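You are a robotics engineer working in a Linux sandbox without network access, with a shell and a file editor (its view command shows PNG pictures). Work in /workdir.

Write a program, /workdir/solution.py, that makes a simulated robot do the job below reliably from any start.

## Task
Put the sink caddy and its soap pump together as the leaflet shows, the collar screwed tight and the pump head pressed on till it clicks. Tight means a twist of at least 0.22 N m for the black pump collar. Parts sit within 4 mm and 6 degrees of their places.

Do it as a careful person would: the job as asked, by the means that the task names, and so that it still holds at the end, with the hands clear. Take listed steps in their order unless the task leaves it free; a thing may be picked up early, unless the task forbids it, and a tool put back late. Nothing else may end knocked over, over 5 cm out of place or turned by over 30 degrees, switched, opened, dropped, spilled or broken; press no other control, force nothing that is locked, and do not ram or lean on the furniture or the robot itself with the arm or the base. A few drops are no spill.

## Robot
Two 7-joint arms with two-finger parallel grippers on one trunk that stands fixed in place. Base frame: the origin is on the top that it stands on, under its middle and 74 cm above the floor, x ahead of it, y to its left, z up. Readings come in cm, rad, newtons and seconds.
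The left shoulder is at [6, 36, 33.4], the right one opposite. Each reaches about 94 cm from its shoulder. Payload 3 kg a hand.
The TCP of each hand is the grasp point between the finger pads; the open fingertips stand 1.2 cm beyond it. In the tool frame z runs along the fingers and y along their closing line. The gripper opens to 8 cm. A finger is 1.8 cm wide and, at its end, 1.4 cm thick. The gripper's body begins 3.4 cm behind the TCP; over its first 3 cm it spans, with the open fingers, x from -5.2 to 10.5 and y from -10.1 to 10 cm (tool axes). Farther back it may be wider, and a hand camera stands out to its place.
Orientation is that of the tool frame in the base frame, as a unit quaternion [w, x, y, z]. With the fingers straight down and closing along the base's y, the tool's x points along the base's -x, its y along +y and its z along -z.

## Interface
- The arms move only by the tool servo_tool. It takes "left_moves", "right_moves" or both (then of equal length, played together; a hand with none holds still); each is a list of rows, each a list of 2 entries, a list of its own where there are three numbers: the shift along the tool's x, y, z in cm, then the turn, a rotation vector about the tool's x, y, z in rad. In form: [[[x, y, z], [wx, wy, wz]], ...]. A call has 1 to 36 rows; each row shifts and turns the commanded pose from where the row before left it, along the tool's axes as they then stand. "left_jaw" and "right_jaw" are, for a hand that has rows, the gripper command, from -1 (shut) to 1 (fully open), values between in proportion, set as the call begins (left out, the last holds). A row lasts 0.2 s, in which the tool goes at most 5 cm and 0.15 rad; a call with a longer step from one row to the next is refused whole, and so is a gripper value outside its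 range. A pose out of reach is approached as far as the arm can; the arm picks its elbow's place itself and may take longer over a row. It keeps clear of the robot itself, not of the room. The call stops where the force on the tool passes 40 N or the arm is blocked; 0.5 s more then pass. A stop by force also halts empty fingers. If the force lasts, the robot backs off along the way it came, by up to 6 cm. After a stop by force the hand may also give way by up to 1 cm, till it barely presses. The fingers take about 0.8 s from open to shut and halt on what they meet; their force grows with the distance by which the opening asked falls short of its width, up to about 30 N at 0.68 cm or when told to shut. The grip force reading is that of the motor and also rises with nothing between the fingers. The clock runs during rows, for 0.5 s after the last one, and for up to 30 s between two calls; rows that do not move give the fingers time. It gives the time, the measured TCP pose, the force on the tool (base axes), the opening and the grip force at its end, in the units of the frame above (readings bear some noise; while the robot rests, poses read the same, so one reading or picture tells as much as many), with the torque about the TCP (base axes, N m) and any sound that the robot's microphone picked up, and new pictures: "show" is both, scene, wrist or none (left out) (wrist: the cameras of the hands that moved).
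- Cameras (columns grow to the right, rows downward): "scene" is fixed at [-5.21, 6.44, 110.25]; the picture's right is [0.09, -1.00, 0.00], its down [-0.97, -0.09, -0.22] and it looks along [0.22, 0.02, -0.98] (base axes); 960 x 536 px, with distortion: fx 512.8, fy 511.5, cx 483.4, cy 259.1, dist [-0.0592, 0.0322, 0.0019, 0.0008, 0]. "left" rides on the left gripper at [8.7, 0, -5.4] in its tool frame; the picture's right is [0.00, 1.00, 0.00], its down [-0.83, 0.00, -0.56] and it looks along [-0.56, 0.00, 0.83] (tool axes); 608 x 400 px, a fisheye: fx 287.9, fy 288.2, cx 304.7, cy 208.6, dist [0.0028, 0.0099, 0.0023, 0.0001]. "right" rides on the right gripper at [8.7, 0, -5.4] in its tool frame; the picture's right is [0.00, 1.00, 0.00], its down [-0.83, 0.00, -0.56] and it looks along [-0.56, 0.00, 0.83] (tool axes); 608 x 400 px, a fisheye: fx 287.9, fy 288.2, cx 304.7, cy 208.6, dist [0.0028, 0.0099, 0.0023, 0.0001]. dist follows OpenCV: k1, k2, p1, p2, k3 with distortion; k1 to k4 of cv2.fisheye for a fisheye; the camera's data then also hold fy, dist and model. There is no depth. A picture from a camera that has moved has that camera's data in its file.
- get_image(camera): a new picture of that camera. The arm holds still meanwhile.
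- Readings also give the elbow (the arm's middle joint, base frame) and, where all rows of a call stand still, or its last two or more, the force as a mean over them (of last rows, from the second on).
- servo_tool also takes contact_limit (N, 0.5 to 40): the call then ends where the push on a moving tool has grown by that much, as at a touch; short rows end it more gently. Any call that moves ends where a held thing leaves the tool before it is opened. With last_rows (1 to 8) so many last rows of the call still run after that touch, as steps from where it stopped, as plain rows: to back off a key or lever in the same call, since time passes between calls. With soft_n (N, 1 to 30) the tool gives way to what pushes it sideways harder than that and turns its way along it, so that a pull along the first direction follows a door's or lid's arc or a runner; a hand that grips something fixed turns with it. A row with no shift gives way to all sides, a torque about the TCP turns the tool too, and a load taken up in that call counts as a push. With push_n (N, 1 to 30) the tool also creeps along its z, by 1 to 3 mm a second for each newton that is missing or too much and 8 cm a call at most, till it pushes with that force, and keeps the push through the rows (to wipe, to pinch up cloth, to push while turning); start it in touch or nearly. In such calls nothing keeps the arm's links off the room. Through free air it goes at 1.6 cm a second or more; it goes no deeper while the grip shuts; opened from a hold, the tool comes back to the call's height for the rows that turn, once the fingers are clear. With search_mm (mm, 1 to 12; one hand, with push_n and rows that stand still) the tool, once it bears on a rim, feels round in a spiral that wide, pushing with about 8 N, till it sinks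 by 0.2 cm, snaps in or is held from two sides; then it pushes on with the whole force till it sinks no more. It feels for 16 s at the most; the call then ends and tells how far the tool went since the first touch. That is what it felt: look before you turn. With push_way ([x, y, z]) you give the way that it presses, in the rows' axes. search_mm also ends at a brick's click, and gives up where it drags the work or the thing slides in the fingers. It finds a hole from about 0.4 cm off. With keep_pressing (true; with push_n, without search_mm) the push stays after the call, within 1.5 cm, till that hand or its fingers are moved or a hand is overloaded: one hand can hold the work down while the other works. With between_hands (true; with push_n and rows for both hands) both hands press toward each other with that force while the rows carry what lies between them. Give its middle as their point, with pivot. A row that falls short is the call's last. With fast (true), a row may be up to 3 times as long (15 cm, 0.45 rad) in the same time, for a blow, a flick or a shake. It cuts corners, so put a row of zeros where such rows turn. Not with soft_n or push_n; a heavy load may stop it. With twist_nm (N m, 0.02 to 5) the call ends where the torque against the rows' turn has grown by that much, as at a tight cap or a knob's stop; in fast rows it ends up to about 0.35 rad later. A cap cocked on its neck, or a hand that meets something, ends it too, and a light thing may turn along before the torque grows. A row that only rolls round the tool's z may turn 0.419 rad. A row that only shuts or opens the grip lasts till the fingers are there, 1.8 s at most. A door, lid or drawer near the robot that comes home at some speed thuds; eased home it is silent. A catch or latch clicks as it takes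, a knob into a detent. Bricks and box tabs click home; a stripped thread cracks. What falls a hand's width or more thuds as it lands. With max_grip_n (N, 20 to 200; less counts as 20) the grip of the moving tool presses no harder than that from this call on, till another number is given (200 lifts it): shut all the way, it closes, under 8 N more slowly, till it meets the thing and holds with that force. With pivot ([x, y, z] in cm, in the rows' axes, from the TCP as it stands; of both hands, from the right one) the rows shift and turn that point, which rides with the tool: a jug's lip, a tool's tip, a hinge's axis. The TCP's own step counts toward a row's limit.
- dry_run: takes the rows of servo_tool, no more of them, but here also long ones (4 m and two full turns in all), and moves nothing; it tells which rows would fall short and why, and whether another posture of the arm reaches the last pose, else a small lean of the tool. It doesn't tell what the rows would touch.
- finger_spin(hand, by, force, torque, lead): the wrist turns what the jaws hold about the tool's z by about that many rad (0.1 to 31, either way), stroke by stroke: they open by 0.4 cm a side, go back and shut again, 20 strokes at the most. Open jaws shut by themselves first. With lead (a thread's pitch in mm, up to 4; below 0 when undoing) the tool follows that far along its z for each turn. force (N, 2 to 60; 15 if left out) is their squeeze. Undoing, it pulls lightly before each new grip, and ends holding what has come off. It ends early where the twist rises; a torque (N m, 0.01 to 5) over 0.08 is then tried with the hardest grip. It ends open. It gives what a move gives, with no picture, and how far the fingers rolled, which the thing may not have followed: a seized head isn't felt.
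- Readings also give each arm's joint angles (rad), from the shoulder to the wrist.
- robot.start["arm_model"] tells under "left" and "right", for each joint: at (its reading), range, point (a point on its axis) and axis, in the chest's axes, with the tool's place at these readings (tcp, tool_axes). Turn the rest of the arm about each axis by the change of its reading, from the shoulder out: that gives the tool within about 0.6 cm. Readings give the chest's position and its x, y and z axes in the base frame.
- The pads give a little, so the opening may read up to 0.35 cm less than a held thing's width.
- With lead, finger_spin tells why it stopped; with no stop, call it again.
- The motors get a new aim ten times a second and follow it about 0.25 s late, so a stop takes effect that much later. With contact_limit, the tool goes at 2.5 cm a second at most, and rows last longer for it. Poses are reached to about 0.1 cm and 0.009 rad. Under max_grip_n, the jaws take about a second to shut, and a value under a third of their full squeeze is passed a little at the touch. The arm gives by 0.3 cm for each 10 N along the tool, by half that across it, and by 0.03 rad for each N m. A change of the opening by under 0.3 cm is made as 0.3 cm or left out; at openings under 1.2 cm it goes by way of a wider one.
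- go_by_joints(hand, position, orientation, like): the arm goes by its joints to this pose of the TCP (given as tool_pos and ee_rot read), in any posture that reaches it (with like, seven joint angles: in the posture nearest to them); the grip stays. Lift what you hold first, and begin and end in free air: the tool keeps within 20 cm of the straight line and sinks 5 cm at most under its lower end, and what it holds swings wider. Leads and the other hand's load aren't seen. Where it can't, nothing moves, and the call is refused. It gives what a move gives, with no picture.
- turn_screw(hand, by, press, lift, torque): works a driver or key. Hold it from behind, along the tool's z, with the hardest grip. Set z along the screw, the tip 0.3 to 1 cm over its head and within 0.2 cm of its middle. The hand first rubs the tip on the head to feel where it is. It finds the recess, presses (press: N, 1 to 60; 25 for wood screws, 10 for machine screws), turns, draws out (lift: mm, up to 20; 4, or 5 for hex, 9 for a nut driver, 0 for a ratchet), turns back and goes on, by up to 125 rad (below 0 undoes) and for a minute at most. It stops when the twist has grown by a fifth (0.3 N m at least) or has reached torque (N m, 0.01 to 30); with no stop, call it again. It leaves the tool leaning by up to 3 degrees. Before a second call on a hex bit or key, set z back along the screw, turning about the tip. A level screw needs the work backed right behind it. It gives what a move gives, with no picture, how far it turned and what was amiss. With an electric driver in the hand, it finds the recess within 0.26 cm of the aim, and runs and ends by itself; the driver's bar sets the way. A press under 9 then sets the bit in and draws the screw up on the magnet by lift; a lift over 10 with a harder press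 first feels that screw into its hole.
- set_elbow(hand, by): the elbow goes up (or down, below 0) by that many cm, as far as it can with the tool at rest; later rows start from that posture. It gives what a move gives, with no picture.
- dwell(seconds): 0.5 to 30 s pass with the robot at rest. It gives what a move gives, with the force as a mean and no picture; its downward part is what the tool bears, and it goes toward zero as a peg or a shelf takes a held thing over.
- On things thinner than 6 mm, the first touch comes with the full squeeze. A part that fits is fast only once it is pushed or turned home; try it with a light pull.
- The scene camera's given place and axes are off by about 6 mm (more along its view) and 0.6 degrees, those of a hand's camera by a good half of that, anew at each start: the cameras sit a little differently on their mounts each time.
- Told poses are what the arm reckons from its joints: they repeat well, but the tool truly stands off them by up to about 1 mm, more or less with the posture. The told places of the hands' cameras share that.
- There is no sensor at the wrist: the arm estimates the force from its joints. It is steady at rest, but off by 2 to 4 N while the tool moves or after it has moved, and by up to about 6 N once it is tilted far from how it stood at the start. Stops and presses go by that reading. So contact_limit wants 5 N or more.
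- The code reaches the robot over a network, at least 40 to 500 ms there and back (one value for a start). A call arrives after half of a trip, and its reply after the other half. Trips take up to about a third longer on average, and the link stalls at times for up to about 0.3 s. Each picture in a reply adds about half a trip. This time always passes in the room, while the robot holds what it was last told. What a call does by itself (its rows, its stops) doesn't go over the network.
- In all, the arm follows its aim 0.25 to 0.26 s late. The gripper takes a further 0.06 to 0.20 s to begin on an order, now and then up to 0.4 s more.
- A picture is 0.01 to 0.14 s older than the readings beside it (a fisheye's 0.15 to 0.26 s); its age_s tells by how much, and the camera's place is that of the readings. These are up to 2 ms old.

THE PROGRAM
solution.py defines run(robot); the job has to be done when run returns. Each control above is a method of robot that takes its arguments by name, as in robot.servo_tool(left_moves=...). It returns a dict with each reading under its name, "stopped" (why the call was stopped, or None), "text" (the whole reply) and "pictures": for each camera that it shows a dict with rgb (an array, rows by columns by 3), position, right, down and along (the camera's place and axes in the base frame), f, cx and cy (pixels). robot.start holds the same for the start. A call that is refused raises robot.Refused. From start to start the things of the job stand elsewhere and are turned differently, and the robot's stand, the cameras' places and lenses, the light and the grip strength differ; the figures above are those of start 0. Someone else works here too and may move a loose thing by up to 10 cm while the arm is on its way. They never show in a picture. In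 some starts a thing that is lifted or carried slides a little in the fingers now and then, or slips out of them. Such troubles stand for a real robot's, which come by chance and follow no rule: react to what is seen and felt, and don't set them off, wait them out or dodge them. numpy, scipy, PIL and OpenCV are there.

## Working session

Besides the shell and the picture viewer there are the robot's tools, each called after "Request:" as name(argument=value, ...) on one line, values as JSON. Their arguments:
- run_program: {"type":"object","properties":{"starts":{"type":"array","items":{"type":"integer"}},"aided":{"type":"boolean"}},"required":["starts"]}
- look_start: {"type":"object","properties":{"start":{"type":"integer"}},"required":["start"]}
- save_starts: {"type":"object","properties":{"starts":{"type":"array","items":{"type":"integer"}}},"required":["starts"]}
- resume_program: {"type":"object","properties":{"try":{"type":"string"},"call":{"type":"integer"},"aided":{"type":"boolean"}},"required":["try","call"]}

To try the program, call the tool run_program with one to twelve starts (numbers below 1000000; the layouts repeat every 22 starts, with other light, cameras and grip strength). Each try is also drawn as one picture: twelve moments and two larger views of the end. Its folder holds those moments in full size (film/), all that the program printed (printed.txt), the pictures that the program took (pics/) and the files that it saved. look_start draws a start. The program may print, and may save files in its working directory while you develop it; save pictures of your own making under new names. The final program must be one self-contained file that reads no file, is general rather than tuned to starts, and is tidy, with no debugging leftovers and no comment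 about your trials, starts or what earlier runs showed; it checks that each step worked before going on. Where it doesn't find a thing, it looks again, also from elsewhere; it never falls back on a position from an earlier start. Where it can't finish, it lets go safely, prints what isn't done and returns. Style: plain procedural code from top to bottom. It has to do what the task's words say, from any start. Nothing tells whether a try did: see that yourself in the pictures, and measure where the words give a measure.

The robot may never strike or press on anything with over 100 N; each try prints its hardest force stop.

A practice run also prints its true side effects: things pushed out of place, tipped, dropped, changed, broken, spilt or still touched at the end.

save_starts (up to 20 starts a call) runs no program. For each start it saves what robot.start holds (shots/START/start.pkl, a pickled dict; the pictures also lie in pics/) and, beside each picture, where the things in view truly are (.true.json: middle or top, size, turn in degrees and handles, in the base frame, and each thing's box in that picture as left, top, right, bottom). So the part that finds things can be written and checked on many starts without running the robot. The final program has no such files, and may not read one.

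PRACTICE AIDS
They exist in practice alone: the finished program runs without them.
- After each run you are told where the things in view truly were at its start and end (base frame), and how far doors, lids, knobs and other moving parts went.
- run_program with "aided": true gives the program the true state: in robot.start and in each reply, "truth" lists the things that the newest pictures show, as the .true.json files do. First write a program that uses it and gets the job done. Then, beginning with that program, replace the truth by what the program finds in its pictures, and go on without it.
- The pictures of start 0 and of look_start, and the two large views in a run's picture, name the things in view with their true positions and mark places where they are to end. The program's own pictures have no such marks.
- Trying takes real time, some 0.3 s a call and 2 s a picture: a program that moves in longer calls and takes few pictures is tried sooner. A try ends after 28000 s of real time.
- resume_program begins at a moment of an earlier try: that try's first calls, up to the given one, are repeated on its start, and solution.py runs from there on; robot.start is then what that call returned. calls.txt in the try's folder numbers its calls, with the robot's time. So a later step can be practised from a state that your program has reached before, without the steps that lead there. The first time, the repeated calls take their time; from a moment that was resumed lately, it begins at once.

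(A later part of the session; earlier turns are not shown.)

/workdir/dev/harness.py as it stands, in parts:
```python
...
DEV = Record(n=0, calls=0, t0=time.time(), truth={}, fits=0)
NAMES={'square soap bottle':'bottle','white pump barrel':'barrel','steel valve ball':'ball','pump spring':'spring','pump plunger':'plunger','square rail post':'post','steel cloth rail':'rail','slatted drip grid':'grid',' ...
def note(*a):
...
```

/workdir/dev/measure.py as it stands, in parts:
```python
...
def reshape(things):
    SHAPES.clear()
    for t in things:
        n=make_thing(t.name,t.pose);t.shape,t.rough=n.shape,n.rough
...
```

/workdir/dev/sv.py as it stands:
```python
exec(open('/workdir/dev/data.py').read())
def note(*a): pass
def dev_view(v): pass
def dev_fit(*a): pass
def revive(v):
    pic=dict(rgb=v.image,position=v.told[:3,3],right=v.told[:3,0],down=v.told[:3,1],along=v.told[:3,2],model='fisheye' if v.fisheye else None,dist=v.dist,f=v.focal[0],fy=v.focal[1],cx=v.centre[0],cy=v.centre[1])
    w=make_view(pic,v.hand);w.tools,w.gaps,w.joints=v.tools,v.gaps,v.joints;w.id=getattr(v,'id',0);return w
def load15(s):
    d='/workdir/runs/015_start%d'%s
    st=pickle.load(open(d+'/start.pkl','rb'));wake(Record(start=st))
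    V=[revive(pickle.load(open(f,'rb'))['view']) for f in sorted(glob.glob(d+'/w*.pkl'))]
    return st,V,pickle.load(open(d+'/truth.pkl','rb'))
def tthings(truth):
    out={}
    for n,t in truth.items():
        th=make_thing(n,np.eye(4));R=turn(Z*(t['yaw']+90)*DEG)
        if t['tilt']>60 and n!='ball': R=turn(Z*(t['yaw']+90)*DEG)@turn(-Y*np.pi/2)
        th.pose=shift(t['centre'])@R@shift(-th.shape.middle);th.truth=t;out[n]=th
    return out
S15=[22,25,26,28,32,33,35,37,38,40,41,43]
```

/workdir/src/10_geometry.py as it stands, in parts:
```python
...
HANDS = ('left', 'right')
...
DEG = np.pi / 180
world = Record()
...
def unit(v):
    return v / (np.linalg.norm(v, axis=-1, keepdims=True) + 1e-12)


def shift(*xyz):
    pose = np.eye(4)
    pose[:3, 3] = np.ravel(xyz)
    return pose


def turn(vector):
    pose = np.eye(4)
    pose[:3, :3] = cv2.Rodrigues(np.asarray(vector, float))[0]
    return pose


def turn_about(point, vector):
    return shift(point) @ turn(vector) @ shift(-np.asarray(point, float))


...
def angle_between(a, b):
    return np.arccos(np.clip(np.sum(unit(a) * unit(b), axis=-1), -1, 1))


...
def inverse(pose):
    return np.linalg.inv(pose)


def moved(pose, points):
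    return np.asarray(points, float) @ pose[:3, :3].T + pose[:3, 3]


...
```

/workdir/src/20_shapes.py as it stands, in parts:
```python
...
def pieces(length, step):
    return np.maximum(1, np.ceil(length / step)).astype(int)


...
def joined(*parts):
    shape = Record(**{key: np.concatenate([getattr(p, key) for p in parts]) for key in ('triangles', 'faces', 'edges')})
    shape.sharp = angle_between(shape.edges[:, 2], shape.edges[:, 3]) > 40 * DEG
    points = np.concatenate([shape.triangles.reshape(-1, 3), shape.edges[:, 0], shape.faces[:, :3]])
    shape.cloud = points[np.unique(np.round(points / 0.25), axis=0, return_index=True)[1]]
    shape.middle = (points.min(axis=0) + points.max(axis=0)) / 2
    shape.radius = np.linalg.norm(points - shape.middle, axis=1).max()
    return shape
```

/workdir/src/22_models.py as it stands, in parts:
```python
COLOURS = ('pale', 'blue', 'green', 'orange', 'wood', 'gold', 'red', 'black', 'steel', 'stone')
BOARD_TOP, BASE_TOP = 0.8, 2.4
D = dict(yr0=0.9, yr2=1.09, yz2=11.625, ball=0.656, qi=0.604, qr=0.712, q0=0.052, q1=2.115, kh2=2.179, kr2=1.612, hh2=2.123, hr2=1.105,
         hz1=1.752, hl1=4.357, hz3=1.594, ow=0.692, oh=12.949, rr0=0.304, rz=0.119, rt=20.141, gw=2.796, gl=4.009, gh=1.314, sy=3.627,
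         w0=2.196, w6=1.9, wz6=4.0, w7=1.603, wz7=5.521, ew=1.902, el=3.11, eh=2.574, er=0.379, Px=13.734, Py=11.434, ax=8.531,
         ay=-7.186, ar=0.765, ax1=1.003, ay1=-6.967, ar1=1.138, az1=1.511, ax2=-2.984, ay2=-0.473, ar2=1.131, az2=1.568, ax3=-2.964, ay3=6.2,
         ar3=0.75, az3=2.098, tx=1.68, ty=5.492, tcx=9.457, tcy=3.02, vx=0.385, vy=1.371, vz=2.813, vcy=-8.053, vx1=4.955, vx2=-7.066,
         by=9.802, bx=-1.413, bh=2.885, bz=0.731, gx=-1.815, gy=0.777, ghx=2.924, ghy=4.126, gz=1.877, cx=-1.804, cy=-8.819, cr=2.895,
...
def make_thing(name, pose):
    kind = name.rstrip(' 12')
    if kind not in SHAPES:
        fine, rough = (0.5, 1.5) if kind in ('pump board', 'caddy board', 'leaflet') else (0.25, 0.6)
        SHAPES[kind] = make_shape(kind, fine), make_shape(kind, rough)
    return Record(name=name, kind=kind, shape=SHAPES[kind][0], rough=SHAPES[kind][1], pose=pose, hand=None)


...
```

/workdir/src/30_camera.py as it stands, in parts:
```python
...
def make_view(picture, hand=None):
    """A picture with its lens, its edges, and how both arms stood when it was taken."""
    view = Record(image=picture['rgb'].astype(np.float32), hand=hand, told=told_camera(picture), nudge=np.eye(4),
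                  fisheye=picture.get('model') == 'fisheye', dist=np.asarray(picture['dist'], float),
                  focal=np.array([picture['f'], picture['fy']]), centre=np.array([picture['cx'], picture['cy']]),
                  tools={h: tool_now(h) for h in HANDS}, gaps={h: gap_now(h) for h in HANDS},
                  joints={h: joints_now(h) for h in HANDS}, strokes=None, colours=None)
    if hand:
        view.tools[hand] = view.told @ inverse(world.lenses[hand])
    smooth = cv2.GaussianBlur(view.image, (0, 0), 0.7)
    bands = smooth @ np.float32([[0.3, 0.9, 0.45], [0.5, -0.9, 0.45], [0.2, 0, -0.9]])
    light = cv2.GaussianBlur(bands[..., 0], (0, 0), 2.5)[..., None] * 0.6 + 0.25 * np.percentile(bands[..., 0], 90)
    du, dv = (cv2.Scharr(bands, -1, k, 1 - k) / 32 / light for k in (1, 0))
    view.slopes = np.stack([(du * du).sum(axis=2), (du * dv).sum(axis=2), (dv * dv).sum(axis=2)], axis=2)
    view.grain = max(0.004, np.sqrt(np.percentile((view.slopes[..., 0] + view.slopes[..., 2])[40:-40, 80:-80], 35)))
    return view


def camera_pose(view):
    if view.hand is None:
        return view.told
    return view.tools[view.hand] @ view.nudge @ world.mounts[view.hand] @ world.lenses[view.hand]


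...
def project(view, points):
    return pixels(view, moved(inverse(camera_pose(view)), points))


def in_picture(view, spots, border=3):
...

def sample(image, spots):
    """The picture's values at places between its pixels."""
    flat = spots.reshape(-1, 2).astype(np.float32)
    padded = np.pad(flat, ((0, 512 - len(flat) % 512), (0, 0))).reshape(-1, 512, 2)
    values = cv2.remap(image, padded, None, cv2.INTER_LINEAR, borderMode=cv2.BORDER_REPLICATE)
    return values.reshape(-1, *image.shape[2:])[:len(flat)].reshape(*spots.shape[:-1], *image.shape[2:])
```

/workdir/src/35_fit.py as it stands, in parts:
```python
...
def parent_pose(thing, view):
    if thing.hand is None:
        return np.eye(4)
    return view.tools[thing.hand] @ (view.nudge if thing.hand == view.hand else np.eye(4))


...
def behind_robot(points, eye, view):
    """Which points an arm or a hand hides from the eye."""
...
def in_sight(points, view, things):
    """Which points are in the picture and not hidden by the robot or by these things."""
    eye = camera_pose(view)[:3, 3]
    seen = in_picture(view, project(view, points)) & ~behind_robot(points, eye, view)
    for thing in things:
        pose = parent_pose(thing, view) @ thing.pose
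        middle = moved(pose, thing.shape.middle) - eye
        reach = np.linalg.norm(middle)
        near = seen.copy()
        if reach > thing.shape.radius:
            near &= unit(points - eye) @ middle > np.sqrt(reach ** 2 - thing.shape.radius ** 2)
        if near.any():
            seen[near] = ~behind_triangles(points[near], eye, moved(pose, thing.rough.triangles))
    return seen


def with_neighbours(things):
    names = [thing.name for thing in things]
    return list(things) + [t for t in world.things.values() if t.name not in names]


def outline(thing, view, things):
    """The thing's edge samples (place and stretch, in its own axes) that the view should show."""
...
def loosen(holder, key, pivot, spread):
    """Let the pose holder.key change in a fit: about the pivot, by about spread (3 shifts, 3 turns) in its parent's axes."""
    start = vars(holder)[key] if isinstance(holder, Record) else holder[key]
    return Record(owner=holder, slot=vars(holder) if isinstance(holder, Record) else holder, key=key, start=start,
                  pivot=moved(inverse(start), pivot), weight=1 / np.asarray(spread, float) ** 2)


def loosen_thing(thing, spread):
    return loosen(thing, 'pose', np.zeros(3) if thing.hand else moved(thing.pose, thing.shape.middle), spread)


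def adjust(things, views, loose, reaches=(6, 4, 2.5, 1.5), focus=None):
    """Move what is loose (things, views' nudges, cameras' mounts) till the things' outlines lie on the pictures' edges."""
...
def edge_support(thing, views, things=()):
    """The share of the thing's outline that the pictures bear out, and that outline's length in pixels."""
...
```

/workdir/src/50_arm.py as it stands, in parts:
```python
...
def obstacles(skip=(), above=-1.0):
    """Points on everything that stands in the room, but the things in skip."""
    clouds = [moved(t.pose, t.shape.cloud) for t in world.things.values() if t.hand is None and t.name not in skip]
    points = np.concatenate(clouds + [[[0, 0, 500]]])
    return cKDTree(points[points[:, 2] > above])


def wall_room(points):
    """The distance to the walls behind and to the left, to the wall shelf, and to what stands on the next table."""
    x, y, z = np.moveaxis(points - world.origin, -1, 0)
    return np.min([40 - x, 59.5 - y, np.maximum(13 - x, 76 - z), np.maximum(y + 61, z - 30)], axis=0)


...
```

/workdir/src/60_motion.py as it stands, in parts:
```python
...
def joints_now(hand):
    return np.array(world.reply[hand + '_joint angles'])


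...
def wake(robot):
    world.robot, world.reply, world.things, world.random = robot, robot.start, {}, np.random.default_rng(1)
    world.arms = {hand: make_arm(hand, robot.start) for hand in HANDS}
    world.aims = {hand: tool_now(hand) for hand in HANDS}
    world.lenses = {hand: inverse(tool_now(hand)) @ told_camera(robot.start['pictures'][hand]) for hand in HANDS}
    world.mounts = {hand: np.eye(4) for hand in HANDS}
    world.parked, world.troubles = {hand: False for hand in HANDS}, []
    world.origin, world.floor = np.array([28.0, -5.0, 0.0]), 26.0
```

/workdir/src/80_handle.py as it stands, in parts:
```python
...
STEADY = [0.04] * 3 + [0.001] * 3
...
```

View /tmp/a.png

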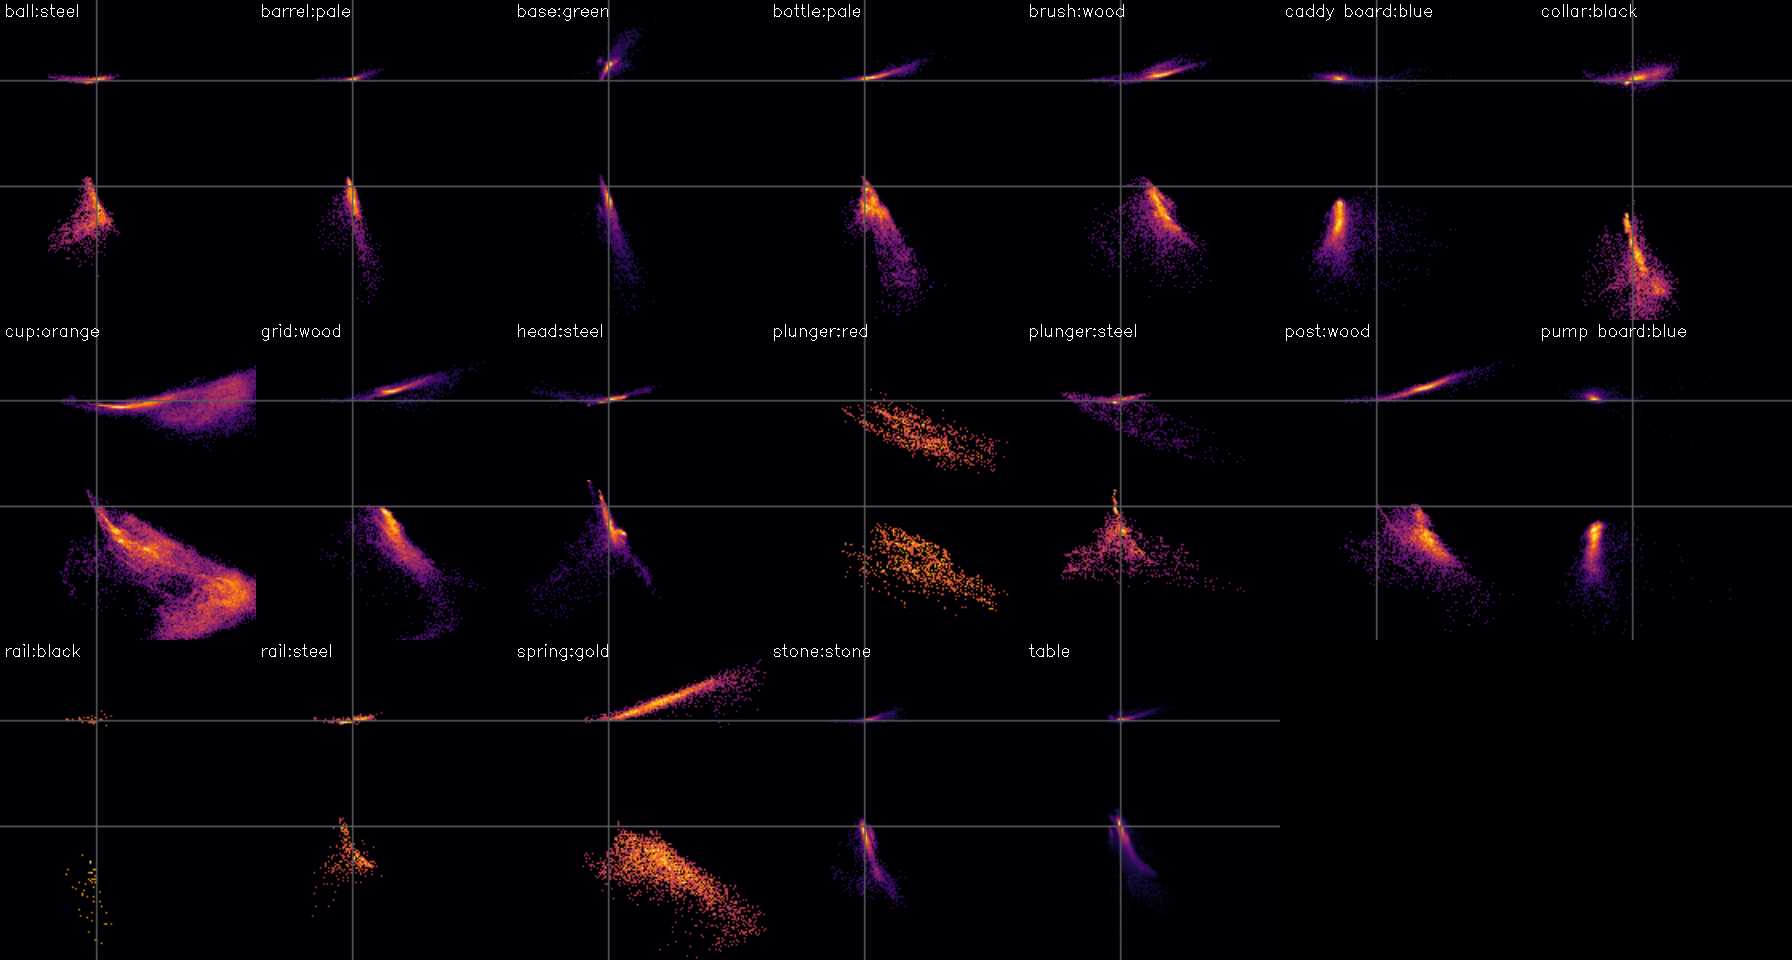

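```bash
cd /workdir; python - <<'E'
import re
p='src/30_camera.py';s=open(p).read()
s=s.replace("view = Record(image=picture['rgb'].astype(np.float32), hand=hand,","view = Record(image=picture['rgb'], hand=hand,")
s=s.replace("joints={h: joints_now(h) for h in HANDS}, strokes=None, colours=None)","joints={h: joints_now(h) for h in HANDS})")
s=s.replace("smooth = cv2.GaussianBlur(view.image, (0, 0), 0.7)\n","smooth = cv2.GaussianBlur(view.image.astype(np.float32), (0, 0), 0.7)\n")
s=s.replace("""[40:-40, 80:-80], 35)))
    return view
""","""[40:-40, 80:-80], 35)))
    few = smooth[::4, ::4].reshape(-1, 3)
    few = few[np.argsort(few.sum(axis=1))]
    view.white = np.median(few[int(0.78 * len(few)):int(0.96 * len(few))], axis=0) + 1
    world.whites[hand] = (world.whites[hand] + [view.white / view.white[1]])[:9]
    return view
""")
s=s.replace('''def sample(image, spots):''','''def ramp(values, zero, one):
    return np.clip((values - zero) / (one - zero), 0, 1)


def blur(image, width):
    return cv2.GaussianBlur(image.astype(np.float32), (0, 0), width)


def colour_map(view, colour):
    """How well each pixel agrees with one of the things' colours, from 0 to 1."""
    white = np.median(world.whites[view.hand], axis=0) * view.white[1]
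    red, green, blue = np.moveaxis(np.log(blur(view.image, 0.7) / white.astype(np.float32) + 0.03), -1, 0)
    warm, leafy, light = red - blue, green - (red + blue) / 2, (red + green + blue) / 3
    tint, hue = warm + 0.15 * np.minimum(light, 0), leafy / np.maximum(warm, 0.1)
    grey = ramp(warm, -0.42, -0.2) * ramp(tint, 0.4, 0.2) * ramp(np.abs(leafy - 0.2 * np.maximum(warm, 0)), 0.12, 0.06)
    return {'blue': lambda: ramp(warm, -0.2, -0.36),
            'green': lambda: ramp(leafy - 0.2 * warm, 0.04, 0.09) * ramp(np.abs(warm), 0.4, 0.25),
            'red': lambda: ramp(leafy, -0.08, -0.2) * ramp(hue, -0.15, -0.3),
            'orange': lambda: ramp(tint, 0.15, 0.4) * ramp(hue, 0.11, 0.04) * ramp(hue, -0.35, -0.2),
            'wood': lambda: ramp(tint, 0.15, 0.33) * ramp(hue, 0, 0.06),
            'gold': lambda: ramp(tint, 0.12, 0.35) * ramp(hue, 0.08, 0.18),
            'black': lambda: ramp(light, -0.7, -1.4) * ramp(np.abs(warm - 0.08), 0.45, 0.28),
            'stone': lambda: grey * ramp(blur(np.abs(light - blur(light, 2)), 2), 0.02, 0.07),
            'pale': lambda: grey * ramp(light, -2.2, -1.2),
            'steel': lambda: grey}[colour]()


def stroke_map(view):
    """The picture's sharp edges as arrows that point along twice the angle of their normals."""
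    uu, uv, vv = np.moveaxis(view.slopes, -1, 0)
    strength = np.sqrt(uu + vv) / view.grain
    ridge = np.maximum(strength - blur(strength, 2) - 0.4, 0)
    return np.stack([uu - vv, 2 * uv], axis=2) * (ridge / (ridge + 1) / (uu + vv + 1e-12))[..., None]


def sample(image, spots):''')
open(p,'w').write(s)
p='src/60_motion.py';s=open(p).read()
s=s.replace("    world.parked, world.troubles =","    world.whites = {camera: [] for camera in (None, *HANDS)}\n    world.parked, world.troubles =")
open(p,'w').write(s)
p='src/20_shapes.py';s=open(p).read()
s=s.replace("    shape.radius =","    shape.weight = np.average(shape.faces[:, :3], axis=0, weights=shape.faces[:, 6])\n    shape.radius =")
open(p,'w').write(s)
E
cat > src/40_see.py <<'E'
# ---------------------------------------------------------------- finding things

BOARDS = ('pump board', 'caddy board')
FURNITURE = ('base', *BOARDS, 'leaflet')
# For each kind: the colour that gives it away, the height at which that shows, and the ways it can rest (tip, turns).
LOOKS = {
    'base': ('green', 2.4, []), 'pump board': ('blue', 0.8, []), 'caddy board': ('blue', 0.8, []), 'leaflet': ('pale', 13, []),
    'bottle': ('pale', 5, [(0, 4), (90, 1)]),
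    'barrel': ('pale', 1.2, [(88, 1)]),
    'ball': ('steel', 0.7, [(0, 0)]),
    'spring': ('gold', 1.0, [(0, 0), (90, 2)]),
    'plunger': ('red', 0.6, [(0, 0), (94, 1)]),
    'collar': ('black', 1.8, [(0, 0), (180, 0), (90, 1)]),
    'head': ('steel', 1.7, [(0, 1), (180, 1)]),
    'post': ('wood', 1.0, [(90, 1)]),
    'rail': ('steel', 0.7, [(89, 1)]),
    'cup': ('orange', 2.5, [(0, 0), (180, 0), (90, 1)]),
    'grid': ('wood', 1.2, [(0, 2), (180, 2)]),
    'brush': ('wood', 3.5, [(0, 0), (93, 1)]),
    'stone': ('stone', 2.0, [(0, 2), (90, 2)])}


def ground(points):
    """The height of the table, or of a board, under each point."""
    height = np.zeros(len(points))
    for name in BOARDS:
        if name in world.things:
            inside = np.abs(moved(inverse(world.things[name].pose), points)[:, :2]) < [D['Px'], D['Py']]
            height[inside.all(axis=1)] = BOARD_TOP
    return height


def square(reach, step):
    """Level offsets on a square grid."""
    line = np.linspace(-reach, reach, 2 * int(round(reach / step)) + 1)
    return np.stack(np.meshgrid(line, line, 0.0, indexing='ij'), axis=-1).reshape(-1, 3)


def settle(thing, pose):
    """The pose in which the thing comes to rest when it is set down like this."""
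    for reach in (0.36, 0.08, 0.015, 0.003):
        points = moved(pose, thing.shape.cloud)
        foot = np.append(moved(pose, thing.shape.weight)[:2], points[:, 2].min())
        points = points[points[:, 2] < foot[2] + 1.5]
        slopes = square(reach, reach / 4)
        lifts = (ground(points) - points[:, 2] - slopes @ (points - foot).T).max(axis=1)
        best = (lifts + 0.02 * np.linalg.norm(slopes, axis=1)).argmin()
        pose = shift(Z * lifts[best]) @ turn_about(foot, np.cross(slopes[best], Z)) @ pose
    return pose


def rest_poses(thing, spot):
    """The ways in which the thing may rest at about this spot."""
    step = np.clip(50 / thing.shape.radius, 3, 22)
    if thing.kind in FURNITURE:
        upright = shift(spot[0], spot[1], 0)
        return [upright @ turn(Z * yaw * DEG) @ shift(-thing.shape.middle * [1, 1, 0]) for yaw in np.arange(-7, 8) * step]
    poses = []
    for tip, count in LOOKS[thing.kind][2]:
        for yaw in np.linspace(0, 360 / count, pieces(360 / count, step), endpoint=False) if count else [0]:
            pose = turn(Z * yaw * DEG) @ turn(Y * tip * DEG) @ shift(-thing.shape.weight)
            found, near = [], np.array([[0, 0, 0], X, -X, Y, -Y]) * (0.5 + thing.shape.radius / 4)
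            for offset in near if np.ptp(ground(spot + 3 * near)) else near[:1]:
                rest = shift(-offset) @ settle(thing, shift(spot + offset) @ pose)
                if all(abs(rest[2, 3] - other[2, 3]) > 0.3 or angle_between(rest[:3, 2], other[:3, 2]) > 0.1 for other in found):
                    found.append(rest)
            poses += found
    return poses


def known_pixels(view, but):
    """The pixels that show things already found; of the boards, only their edges."""
    mask = np.zeros(view.image.shape[:2], np.uint8)
    for thing in world.things.values():
        pose = parent_pose(thing, view) @ thing.pose
        if thing.name in BOARDS:
            for spot in project(view, moved(pose, thing.shape.edges[:, 0])).astype(int).tolist():
                cv2.circle(mask, spot, 3, 1, -1)
        elif thing.name != but:
            spots = project(view, moved(pose, thing.rough.cloud))
            spots = spots[in_picture(view, spots, -30)].astype(np.int32)
            if len(spots):
                cv2.fillConvexPoly(mask, cv2.convexHull(spots), 1)
    return cv2.dilate(mask, np.ones((3, 3), np.uint8))


def hints(thing, views, centre, reach):
    """Places, the likeliest first, where the views show the thing's colour with edges that nothing known accounts for."""
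    colour, height, _ = LOOKS[thing.kind]
    spots = square(reach, 0.5) + centre * [1, 1, 0]
    side, width = int(np.sqrt(len(spots))), min(thing.shape.radius * 0.8, 1.5 if colour == 'red' else 9)
    on_table = (wall_room(spots) > 0) & (np.abs(spots - world.origin)[:, 1] < 59) & (spots[:, 0] > -2) & (spots[:, 0] < world.origin[0] + 34)
    spots[:, 2] = ground(spots) + height
    total = weight = 0
    for view in views:
        evidence = blur(view.colours[colour], 1.5)
        if colour in ('pale', 'steel', 'wood', 'gold'):
            evidence *= blur(np.linalg.norm(view.strokes, axis=2), 2)
        where = project(view, spots)
        seen = in_picture(view, where) & (sample(known_pixels(view, thing.name), where) == 0)
        seen[seen] = ~behind_robot(spots[seen], camera_pose(view)[:3, 3], view)
        share = blur(seen.reshape(side, side), width)
        total += np.sqrt(blur((sample(evidence, where) * seen).reshape(side, side), width) * share)
        weight += share
    heat = total / (weight + 1) * on_table.reshape(side, side)
    peaks = np.flatnonzero((heat == cv2.dilate(heat, np.ones((7, 7), np.uint8))) & (heat > 0.02))
    return spots[peaks[np.argsort(-heat.ravel()[peaks])]]


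def painted(thing, view, blockers):
    """Points on the thing's faces that the view should show, their colours and their shares of the picture."""
    faces = thing.shape.faces[::1 + len(thing.shape.faces) // 150]
    points = moved(thing.pose, faces[:, :3])
    toward = unit(camera_pose(view)[:3, 3] - points)
    share = np.sum(toward @ thing.pose[:3, :3] * faces[:, 3:6], axis=1) * faces[:, 6]
    keep = np.flatnonzero(share > 0.2 * faces[:, 6])
    keep = keep[in_sight(points[keep] + 0.15 * toward[keep], view, blockers)]
    return points[keep], faces[keep, 7].astype(int), share[keep]


def colour_share(thing, views, offsets, blockers):
    """How much of the thing has the right colour in the views, when it is shifted by each offset; its rarest colour counts most."""
    good, area = np.zeros((len(COLOURS), len(offsets))), np.zeros(len(COLOURS))
    for view in views:
        points, colours, share = painted(thing, view, blockers)
        for k in np.unique(colours):
            where = project(view, points[colours == k] + offsets[:, None])
            good[k] += sample(view.colours[COLOURS[k]], where) @ share[colours == k]
            area[k] += share[colours == k].sum()
    return (good[area > 0] / area[area > 0, None]).min(axis=0) if area.any() else good[0]


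def stroke_share(thing, views, offsets, blockers):
    """How well the thing's outline follows the views' edges, when it is shifted by each offset."""
    good, length = np.zeros(len(offsets)), 40.0
    for view in views:
        place, span = outline(Record(**{**vars(thing), 'shape': thing.rough}), view, blockers)
        points = moved(thing.pose, place)
        stretch = (project(view, moved(thing.pose, place + span * 0.1)) - project(view, points)) * 10
        (u, v), size = unit(stretch).T, np.linalg.norm(stretch, axis=1)
        arrows = sample(view.wide, project(view, points + offsets[:, None]))
        good += arrows[..., 0] @ ((v * v - u * u) * size) - arrows[..., 1] @ (2 * u * v * size)
        length += size.sum()
    return good / length


def prepare(thing, views):
    """Give the views the maps that a search for the thing needs."""
    for view in views:
        view.colours = {COLOURS[k]: colour_map(view, COLOURS[k]) for k in np.unique(thing.shape.faces[:, 7]).astype(int)}
        view.strokes = stroke_map(view)
        width = 1.8 + thing.shape.radius / 8
        view.wide = blur(view.strokes, width) * width * 1.5


def belief(thing, views):
    """From 0 to 1, how well the views bear out that the thing is where it is thought to be."""
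    return edge_support(thing, views)[0] * np.sqrt(colour_share(thing, views, np.zeros((1, 3)), with_neighbours([thing]))[0])


def fit_resting(thing, views, reaches):
    """Fit a thing that may rest aslant; where it is found to lie flat, fit it once more as such."""
    if thing.kind not in FURNITURE:
        adjust([thing], views, [loosen_thing(thing, [0.7, 0.7, 0.2, 0.1, 0.1, 0.2])], reaches)
        rest = settle(thing, thing.pose)
        middle = moved(thing.pose, thing.shape.middle)
        if angle_between(rest[:3, 2], thing.pose[:3, 2]) > 0.12 or abs(moved(rest, thing.shape.middle)[2] - middle[2]) > 0.4:
            return
        thing.pose, reaches = shift((middle - moved(rest, thing.shape.middle)) * [1, 1, 0]) @ rest, reaches[-2:]
    adjust([thing], views, [loosen_thing(thing, [0.7, 0.7, 0.03, 0.003, 0.003, 0.1])], reaches)


def overlaps(thing):
    """Whether the thing would stand inside one that is already found."""
    points = moved(thing.pose, thing.rough.cloud)
    others = obstacles([thing.name, *BOARDS])
    return np.mean(others.query(points, distance_upper_bound=0.4)[0] < 0.4) > 0.2


def best_views(views, spot, count):
    """Some views, from different sides, that show the spot from near."""
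    around = spot + np.vstack([np.eye(3), -np.eye(3)[:2]]) * 1.5 + Z * 0.5
    rays = np.array([spot - camera_pose(view)[:3, 3] for view in views])
    worth = np.array([in_sight(around, view, world.things.values()).mean() * view.focal[0] for view in views])
    worth /= np.maximum(np.linalg.norm(rays, axis=1), 25)
    chosen = []
    while len(chosen) < count and worth.max() > 0.8:
        chosen.append(worth.argmax())
        worth *= np.minimum(1, 0.5 + angle_between(rays, rays[chosen[-1]]))
        worth[chosen] = 0
    return [views[k] for k in chosen]


def match_at(thing, views, poses, offsets):
    """Try the thing in these poses, each shifted by these offsets; it is left in the best, and the belief in that is returned."""
    tries = []
    for thing.pose in poses:
        blockers = with_neighbours([thing])
        scores = stroke_share(thing, views, offsets, blockers)
        top = np.argsort(-scores)[:12]
        scores = scores[top] * (0.2 + colour_share(thing, views[:2], offsets[top], blockers))
        tries.append((scores.max(), shift(offsets[top[scores.argmax()]]) @ thing.pose))
    tries.sort(key=lambda entry: -entry[0])
    results = [(0.0, thing.pose)]
    for score, thing.pose in tries[:3]:
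        if score > max(0.06, 0.75 * tries[0][0]):
            fit_resting(thing, views, (6, 4, 2.5, 1.5) if thing.shape.radius > 5 else (4, 2.5, 1.5))
            results.append((belief(thing, views) * (not overlaps(thing)), thing.pose))
    best, thing.pose = max(results, key=lambda entry: entry[0])
    return best


def search(name, views, centre, reach, sure=0.6):
    """Look for the thing within reach of the centre; the likeliest find is returned with the belief in it."""
    world.things.pop(name, None)
    thing = make_thing(name, np.eye(4))
    prepare(thing, views)
    span = 1.0 + thing.shape.radius * 0.45
    best = (0.0, thing.pose)
    for spot in hints(thing, views, centre, reach)[:6]:
        chosen = best_views(views, spot, 4)
        score = match_at(thing, chosen, rest_poses(thing, spot), square(span, 0.3 + span / 16)) if chosen else 0
        note('  try', name, spot, score, moved(thing.pose, thing.shape.middle), len(chosen))  # DEV
        best = max(best, (score, thing.pose), key=lambda entry: entry[0])
        if score > sure:
            break
    thing.belief, thing.pose = best
    return thing
E
cat > /tmp/s5.py <<'E'
exec(open('/workdir/dev/sv.py').read())
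VERB=os.environ.get('V')
def note(*a):
    if VERB: print(*[round(float(x),2) if isinstance(x,(float,np.floating)) else x for x in a])
def err(t,tr):
    c=moved(t.pose,t.shape.middle);d=c-tr[t.name]['centre']
    return '%s b%.2f %s t%.0f/%d'%(t.name,t.belief,d if np.abs(d).max()>0.25 else '',angle_between(t.pose[:3,2],Z)/DEG,tr[t.name]['tilt'])
for s in [int(a) for a in sys.argv[1:]] or S15:
    st,V,tr=load15(s);T=world.things;W=V[1:9];out=[];t0=time.time()
    b=search('base',V[:1],np.array([32.,5,0]),30);out.append(err(b,tr));world.origin=b.pose[:3,3]*[1,1,0]
    T['base']=search('base',W,world.origin,4);out.append(err(T['base'],tr))
    for n,side in zip(BOARDS,(1,-1)):
        T[n]=search(n,W,world.origin+[2,side*30,0],16);out.append(err(T[n],tr))
    big=[T[n] for n in ('base',*BOARDS)]
    loose=[loosen_thing(t,[1,1,0.03,0.001,0.001,0.03]) for t in big]+[loosen(world.mounts,h,world.lenses[h][:3,3],[0.3]*3+[0.006]*3) for h in HANDS]
    adjust(big,W,loose,(8,5,3,2));out.append('%.0fs'%(time.time()-t0))
    TT=tthings(tr)
    for n in ('leaflet','barrel','post 1','post 2','rail'): T[n]=TT[n]
    for n in ('cup','grid','brush','stone','collar','spring','plunger','head','bottle','ball'):
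        side=-1 if n in ('cup','grid','brush','stone') else 1;t0=time.time()
        T[n]=search(n,W,world.origin+[0,side*30,0],34);out.append(err(T[n],tr)+' %.0fs'%(time.time()-t0))
    print(s,' | '.join(out),flush=True)
E
V=1 python /tmp/s5.py 22
```

```text
  try base [33.5  8.   2.4] 0.8 [33.49  7.7   1.2 ] 1
  try base [37.6  3.7  2.4] 0.56 [33.8   5.75  1.12] 4
  try pump board [39.6 29.2  0.8] 0.52 [38.   33.88  2.38] 4
  try caddy board [ 31.6 -21.8   0.8] 0.43 [ 37.15 -23.93   1.29] 4
  try caddy board [ 46.6 -22.3   0.8] 0.43 [ 37.12 -23.74   1.32] 4
  try cup [ 40.6 -15.8   3.3] 0.76 [ 40.51 -16.18   2.81] 4
  try grid [ 23.1 -17.3   1.2] 0.62 [ 23.35 -17.53   1.4 ] 4
  try brush [ 38.1 -25.3   4.3] 0.56 [ 38.46 -25.18   4.37] 4
  try brush [ 37.6 -50.8   3.5] 0.11 [ 40.58 -53.82   3.56] 4
  try brush [ 27.6 -50.8   3.5] 0.09 [ 29.1  -51.64   2.32] 3
  try brush [ 21.1 -50.8   3.5] 0.08 [ 22.96 -51.52   2.32] 3
  try brush [ 16.6 -50.8   3.5] 0.07 [ 18.88 -51.27   2.32] 3
  try brush [ 53.1 -50.8   3.5] 0.11 [ 50.52 -53.78   3.56] 3
  try stone [ 10.6 -20.3   2. ] 0.7 [  9.42 -20.87   1.29] 2
  try collar [23.1 37.2  1.8] 0.58 [23.31 36.71  1.83] 4
  try collar [-0.4  5.2  1.8] 0.21 [1.47 4.44 1.89] 2
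  try collar [40.1 45.7  1.8] 0.17 [40.   44.13  1.91] 4
  try collar [42.6 62.2  1.8] 0.07 [42.24 61.99  1.39] 2
  try collar [-0.4 10.2  1.8] 0.43 [-0.41 10.71  1.89] 1
  try collar [66.6 29.7  1.8] 0.22 [65.87 29.29  1.89] 2
  try spring [26.6 23.2  1.8] 0.53 [26.41 23.44  1.83] 4
  try spring [39.6 57.2  1. ] 0.14 [39.55 56.08  0.71] 3
  try spring [65.6 26.7  1. ] 0.24 [66.08 25.2   0.71] 1
  try spring [61.6 26.7  1. ] 0.15 [60.49 26.34  0.71] 2
  try spring [43.6 65.7  1. ] 0.0 [43.61 65.69  0.71] 3
  try spring [ 9.1 44.2  1. ] 0.14 [ 9.89 43.29  0.71] 3
  try plunger [36.1 35.2  1.4] 0.32 [36.02 35.06  2.94] 4
  try head [16.1 64.7  1.7] 0.36 [14.38 66.45  1.17] 4
  try head [18.1 43.7  1.7] 0.56 [17.53 43.39  1.17] 3
  try head [38.1 64.7  1.7] 0.28 [34.68 66.06  1.17] 3
  try head [1.1 6.7 1.7] 0.26 [-1.42  5.    1.17] 2
  try head [39.1 56.7  1.7] 0.23 [40.6  55.43  1.17] 3
  try head [10.6 44.2  1.7] 0.23 [10.56 42.86  1.17] 3
  try bottle [19.1 60.7  5. ] 0.15 [22.4  58.44  2.81] 4
  try bottle [37.1 54.2  5. ] 0.47 [36.88 49.94  2.76] 3
  try bottle [36.6 59.2  5. ] 0.27 [36.4  57.49  2.81] 3
  try bottle [58.6 28.7  5. ] 0.22 [55.43 30.7   2.81] 3
  try bottle [14.1 42.2  5. ] 0.32 [10.44 37.78  2.81] 3
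  try bottle [5.1 3.7 5. ] 0.28 [4.1  1.73 5.79] 2
  try ball [49.6 31.7  1.5] 0.4 [49.74 31.83  1.46] 4
  try ball [18.6 65.7  0.7] 0.15 [19.89 64.68  0.66] 4
  try ball [15.1 65.7  0.7] 0.15 [14.55 64.69  0.66] 3
  try ball [22.6 39.2  0.7] 0.0 [22.6  39.2   0.66] 4
  try ball [1.6 6.2 0.7] 0.16 [1.31 7.68 0.66] 2
  try ball [37.1 65.7  0.7] 0.21 [36.65 64.66  0.66] 3
22 base b0.80 [-0.51  1.9   0.  ] t0/0 | base b0.56  t0/0 | pump board b0.52  t0/0 | caddy board b0.43 [-0.08  0.26 -0.08] t0/0 | 10s | cup b0.76 [ 0.31  0.02 -0.09] t180/0 2s | grid b0.62  t13/13 5s | brush b0.56 [ 0.26  0.12 -0.13] t0/0 9s | stone b0.70  t0/0 1s | collar b0.58 [ 0.41 -0.09 -0.07] t15/16 6s | spring b0.53 [ 0.31  0.24 -0.07] t0/0 3s | plunger b0.32 [ 0.32 -0.14 -0.06] t0/0 1s | head b0.56 [ 0.43 -0.01 -0.03] t0/0 9s | bottle b0.47 [ 1.28  1.94 -3.54] t100/14 16s | ball b0.40 [ 0.54  0.13 -0.04] t0/0 2s
```

```bash
cd /workdir; python - <<'E'
p='src/40_see.py';s=open(p).read()
s=s.replace('''def rest_poses(thing, spot):
    """The ways in which the thing may rest at about this spot."""''','''def rest_poses(thing, spot):
    """For each way in which the thing may rest, its poses at about this spot."""''')
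s=s.replace('''        upright = shift(spot[0], spot[1], 0)
        return [upright @ turn(Z * yaw * DEG) @ shift(-thing.shape.middle * [1, 1, 0]) for yaw in np.arange(-7, 8) * step]
    poses = []
    for tip, count in LOOKS[thing.kind][2]:
''','''        return [[shift(spot * [1, 1, 0]) @ turn(Z * yaw * DEG) @ shift(-thing.shape.middle * [1, 1, 0]) for yaw in np.arange(-7, 8) * step]]
    ways = []
    for tip, count in LOOKS[thing.kind][2]:
        ways.append([])
''')
s=s.replace('''            poses += found
    return poses
''','''            ways[-1] += found
    return ways
''')
s=s.replace('''    on_table = (wall_room(spots) > 0) & (np.abs(spots - world.origin)[:, 1] < 59) & (spots[:, 0] > -2) & (spots[:, 0] < world.origin[0] + 34)
    spots[:, 2] = ground(spots) + height
''','''    spots[:, 2] = ground(spots) + height
''')
s=s.replace('''        seen = in_picture(view, where) & (sample(known_pixels(view, thing.name), where) == 0)
''','''        eye = camera_pose(view)[:3, 3]
        seen = in_picture(view, where) & (sample(known_pixels(view, thing.name), where) == 0)
        seen &= on_table(spots + (spots - eye) * (spots[:, 2] / np.maximum(eye[2] - spots[:, 2], 1))[:, None])
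''')
s=s.replace("~behind_robot(spots[seen], camera_pose(view)[:3, 3], view)\n        share","~behind_robot(spots[seen], eye, view)\n        share")
s=s.replace("heat = total / (weight + 1) * on_table.reshape(side, side)","heat = total / (weight + 1) * on_table(spots).reshape(side, side)")
s=s.replace("(heat > 0.02))","(heat > max(0.02, 0.3 * heat.max())))")
s=s.replace('''def square(reach''','''def on_table(points):
    """Which points are over the free part of the table."""
    x, y = (points - world.origin)[:, :2].T
    feet = [([-1, 0], 9.5)] + [(world.arms[hand].point[0, :2] - [2, 0], 10.5) for hand in HANDS]
    free = np.all([np.linalg.norm(points[:, :2] - middle, axis=1) > radius for middle, radius in feet], axis=0)
    return free & (np.abs(y) < 58) & (x < 32) & (points[:, 0] > -3)


def square(reach''')
a=s.index('def match_at');b=s.index('def search')
s=s[:a]+'''def match_at(thing, views, ways, offsets):
    """Try the thing's poses, each shifted by these offsets; it is left in the best, and the belief in that is returned."""
    tries = []
    for rank, poses in enumerate(ways):
        found = []
        for thing.pose in poses:
            blockers = with_neighbours([thing])
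            scores = stroke_share(thing, views, offsets, blockers)
            found.append((scores.max(), scores, thing.pose))
        found.sort(key=lambda entry: -entry[0])
        for _, scores, thing.pose in found[:4]:
            top = np.argsort(-scores)[:16]
            scores = scores[top] * (0.2 + colour_share(thing, views[:2], offsets[top], blockers))
            tries.append((scores.max() * (0.88 if rank else 1), rank, shift(offsets[top[scores.argmax()]]) @ thing.pose))
    tries.sort(key=lambda entry: -entry[0])
    results, ranks = [(0.0, thing.pose)], []
    for score, rank, thing.pose in tries:
        if score > max(0.05, 0.7 * tries[0][0]) and ranks.count(rank) < 2:
            fit_resting(thing, views, (6, 4, 2.5, 1.5) if thing.shape.radius > 5 else (4, 2.5, 1.5))
            results.append((belief(thing, views) * (0.88 if rank else 1) * (not overlaps(thing)), thing.pose))
            ranks.append(rank)
    best, thing.pose = max(results, key=lambda entry: entry[0])
    return best


'''+s[b:]
s=s.replace("span = 1.0 + thing.shape.radius * 0.45","span = min(6, 0.7 + thing.shape.radius * (0.8 if name == 'bottle' else 0.5))")
s=s.replace("square(span, 0.3 + span / 16)","square(span, 0.3 + span / 20)")
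open(p,'w').write(s)
p='/tmp/s5.py';s=open(p).read()
s=s.replace("adjust(big,W,loose,(8,5,3,2))","loose+=[loosen(v,'nudge',np.zeros(3),STEADY) for v in V[1:]];adjust(big,V[1:],loose,(8,5,3,2))")
s=s.replace("T[n]=search(n,W,world.origin+[0,side*30,0],34)","T[n]=search(n,V[1:],world.origin+[0,side*30,0],34)")
open(p,'w').write(s)
E
V=1 python -m cProfile -o /tmp/prof /tmp/s5.py 22; python -c "
import pstats;pstats.Stats('/tmp/prof').sort_stats('cumtime').print_stats(22)" | tail -26 | cut -c1-130
```

```text
  try base [33.5  8.   2.4] 0.8 [33.49  7.69  1.2 ] 1
  try base [37.6   3.69  2.4 ] 0.56 [33.8   5.75  1.12] 4
  try pump board [39.6  29.19  0.8 ] 0.52 [38.   33.88  2.38] 4
  try caddy board [ 31.6  -21.81   0.8 ] 0.43 [ 37.15 -23.93   1.29] 4
  try caddy board [ 46.6  -22.31   0.8 ] 0.22 [ 40.34 -23.79   1.4 ] 4
  try cup [ 40.6  -16.31   3.3 ] 0.78 [ 40.28 -16.28   2.86] 4
  try grid [ 23.1  -17.81   1.2 ] 0.68 [ 23.17 -17.67   1.38] 4
  try brush [ 38.1  -24.81   4.3 ] 0.62 [ 38.21 -25.3    4.4 ] 4
  try stone [ 10.6  -20.81   2.  ] 0.75 [  9.21 -21.13   1.28] 2
  try collar [23.1  36.69  1.8 ] 0.77 [22.94 36.82  1.84] 4
  try spring [26.1  23.19  1.8 ] 0.65 [26.14 23.3   1.84] 4
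  try plunger [35.6  35.19  1.4 ] 0.46 [35.73 35.2   2.94] 4
  try head [17.1  43.69  1.7 ] 0.67 [17.14 43.49  1.18] 4
  try bottle [36.6  53.69  5.  ] 0.77 [35.72 48.05  6.2 ] 3
  try ball [49.1  31.69  1.5 ] 0.26 [49.13 32.04  1.46] 4
  try ball [22.6  39.19  0.7 ] 0.0 [22.6  39.19  0.66] 4
  try ball [38.1  20.69  0.7 ] 0.16 [38.75 21.67  0.66] 4
  try ball [31.1  20.69  0.7 ] 0.18 [31.59 21.31  0.65] 4
  try ball [34.6  20.69  0.7 ] 0.18 [34.96 21.31  0.65] 4
  try ball [61.1  29.19  0.7 ] 0.27 [59.98 28.15  0.66] 2
22 base b0.80 [-0.51  1.89  0.  ] t0/0 | base b0.56  t0/0 | pump board b0.52  t0/0 | caddy board b0.43  t0/0 | 13s | cup b0.78  t0/0 3s | grid b0.68  t13/13 7s | brush b0.62  t0/0 3s | stone b0.75  t0/0 2s | collar b0.77  t15/16 4s | spring b0.65  t0/0 2s | plunger b0.46  t0/0 2s | head b0.67  t0/0 4s | bottle b0.77  t14/14 4s | ball b0.27 [10.78 -3.55 -0.84] t0/0 2s

   ncalls  tottime  percall  cumtime  percall filename:lineno(function)
    426/1    0.007    0.000   46.127   46.127 {built-in method builtins.exec}
        1    0.001    0.001   46.127   46.127 /tmp/s5.py:1(<module>)
       14    0.002    0.000   39.665    2.833 /workdir/src/40_see.py:228(search)
       20    0.019    0.001   25.164    1.258 /workdir/src/40_see.py:203(match_at)
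      438    1.157    0.003   14.853    0.034 /workdir/src/40_see.py:142(stroke_share)
     3108    0.863    0.000   14.847    0.005 /workdir/src/35_fit.py:36(in_sight)
     2549    0.406    0.000   14.341    0.006 /workdir/src/35_fit.py:57(outline)
     3273    4.200    0.001   13.130    0.004 /workdir/src/35_fit.py:17(behind_robot)
       66    1.791    0.027   11.851    0.180 /workdir/src/35_fit.py:107(adjust)
       14    0.139    0.010    7.667    0.548 /workdir/src/40_see.py:95(hints)
       39    0.002    0.000    7.660    0.196 /workdir/src/40_see.py:170(fit_resting)
   190928    7.588    0.000    7.588    0.000 {method 'reduce' of 'numpy.ufunc' objects}
    22688    0.089    0.000    7.124    0.000 /workdir/src/30_camera.py:56(project)
    22688    3.838    0.000    4.508    0.000 /workdir/src/30_camera.py:37(pixels)
     6326    0.858    0.000    3.617    0.001 /workdir/src/35_fit.py:9(behind_triangles)
       14    0.245    0.018    3.506    0.250 /workdir/src/40_see.py:156(prepare)
   102921    2.748    0.000    2.791    0.000 /workdir/src/10_geometry.py:60(moved)
       20    0.032    0.002    2.570    0.128 /workdir/src/40_see.py:60(rest_poses)
     2594    0.710    0.000    2.562    0.001 /workdir/src/35_fit.py:77(find_edges)
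      701    0.677    0.001    2.508    0.004 /workdir/src/40_see.py:47(settle)
```

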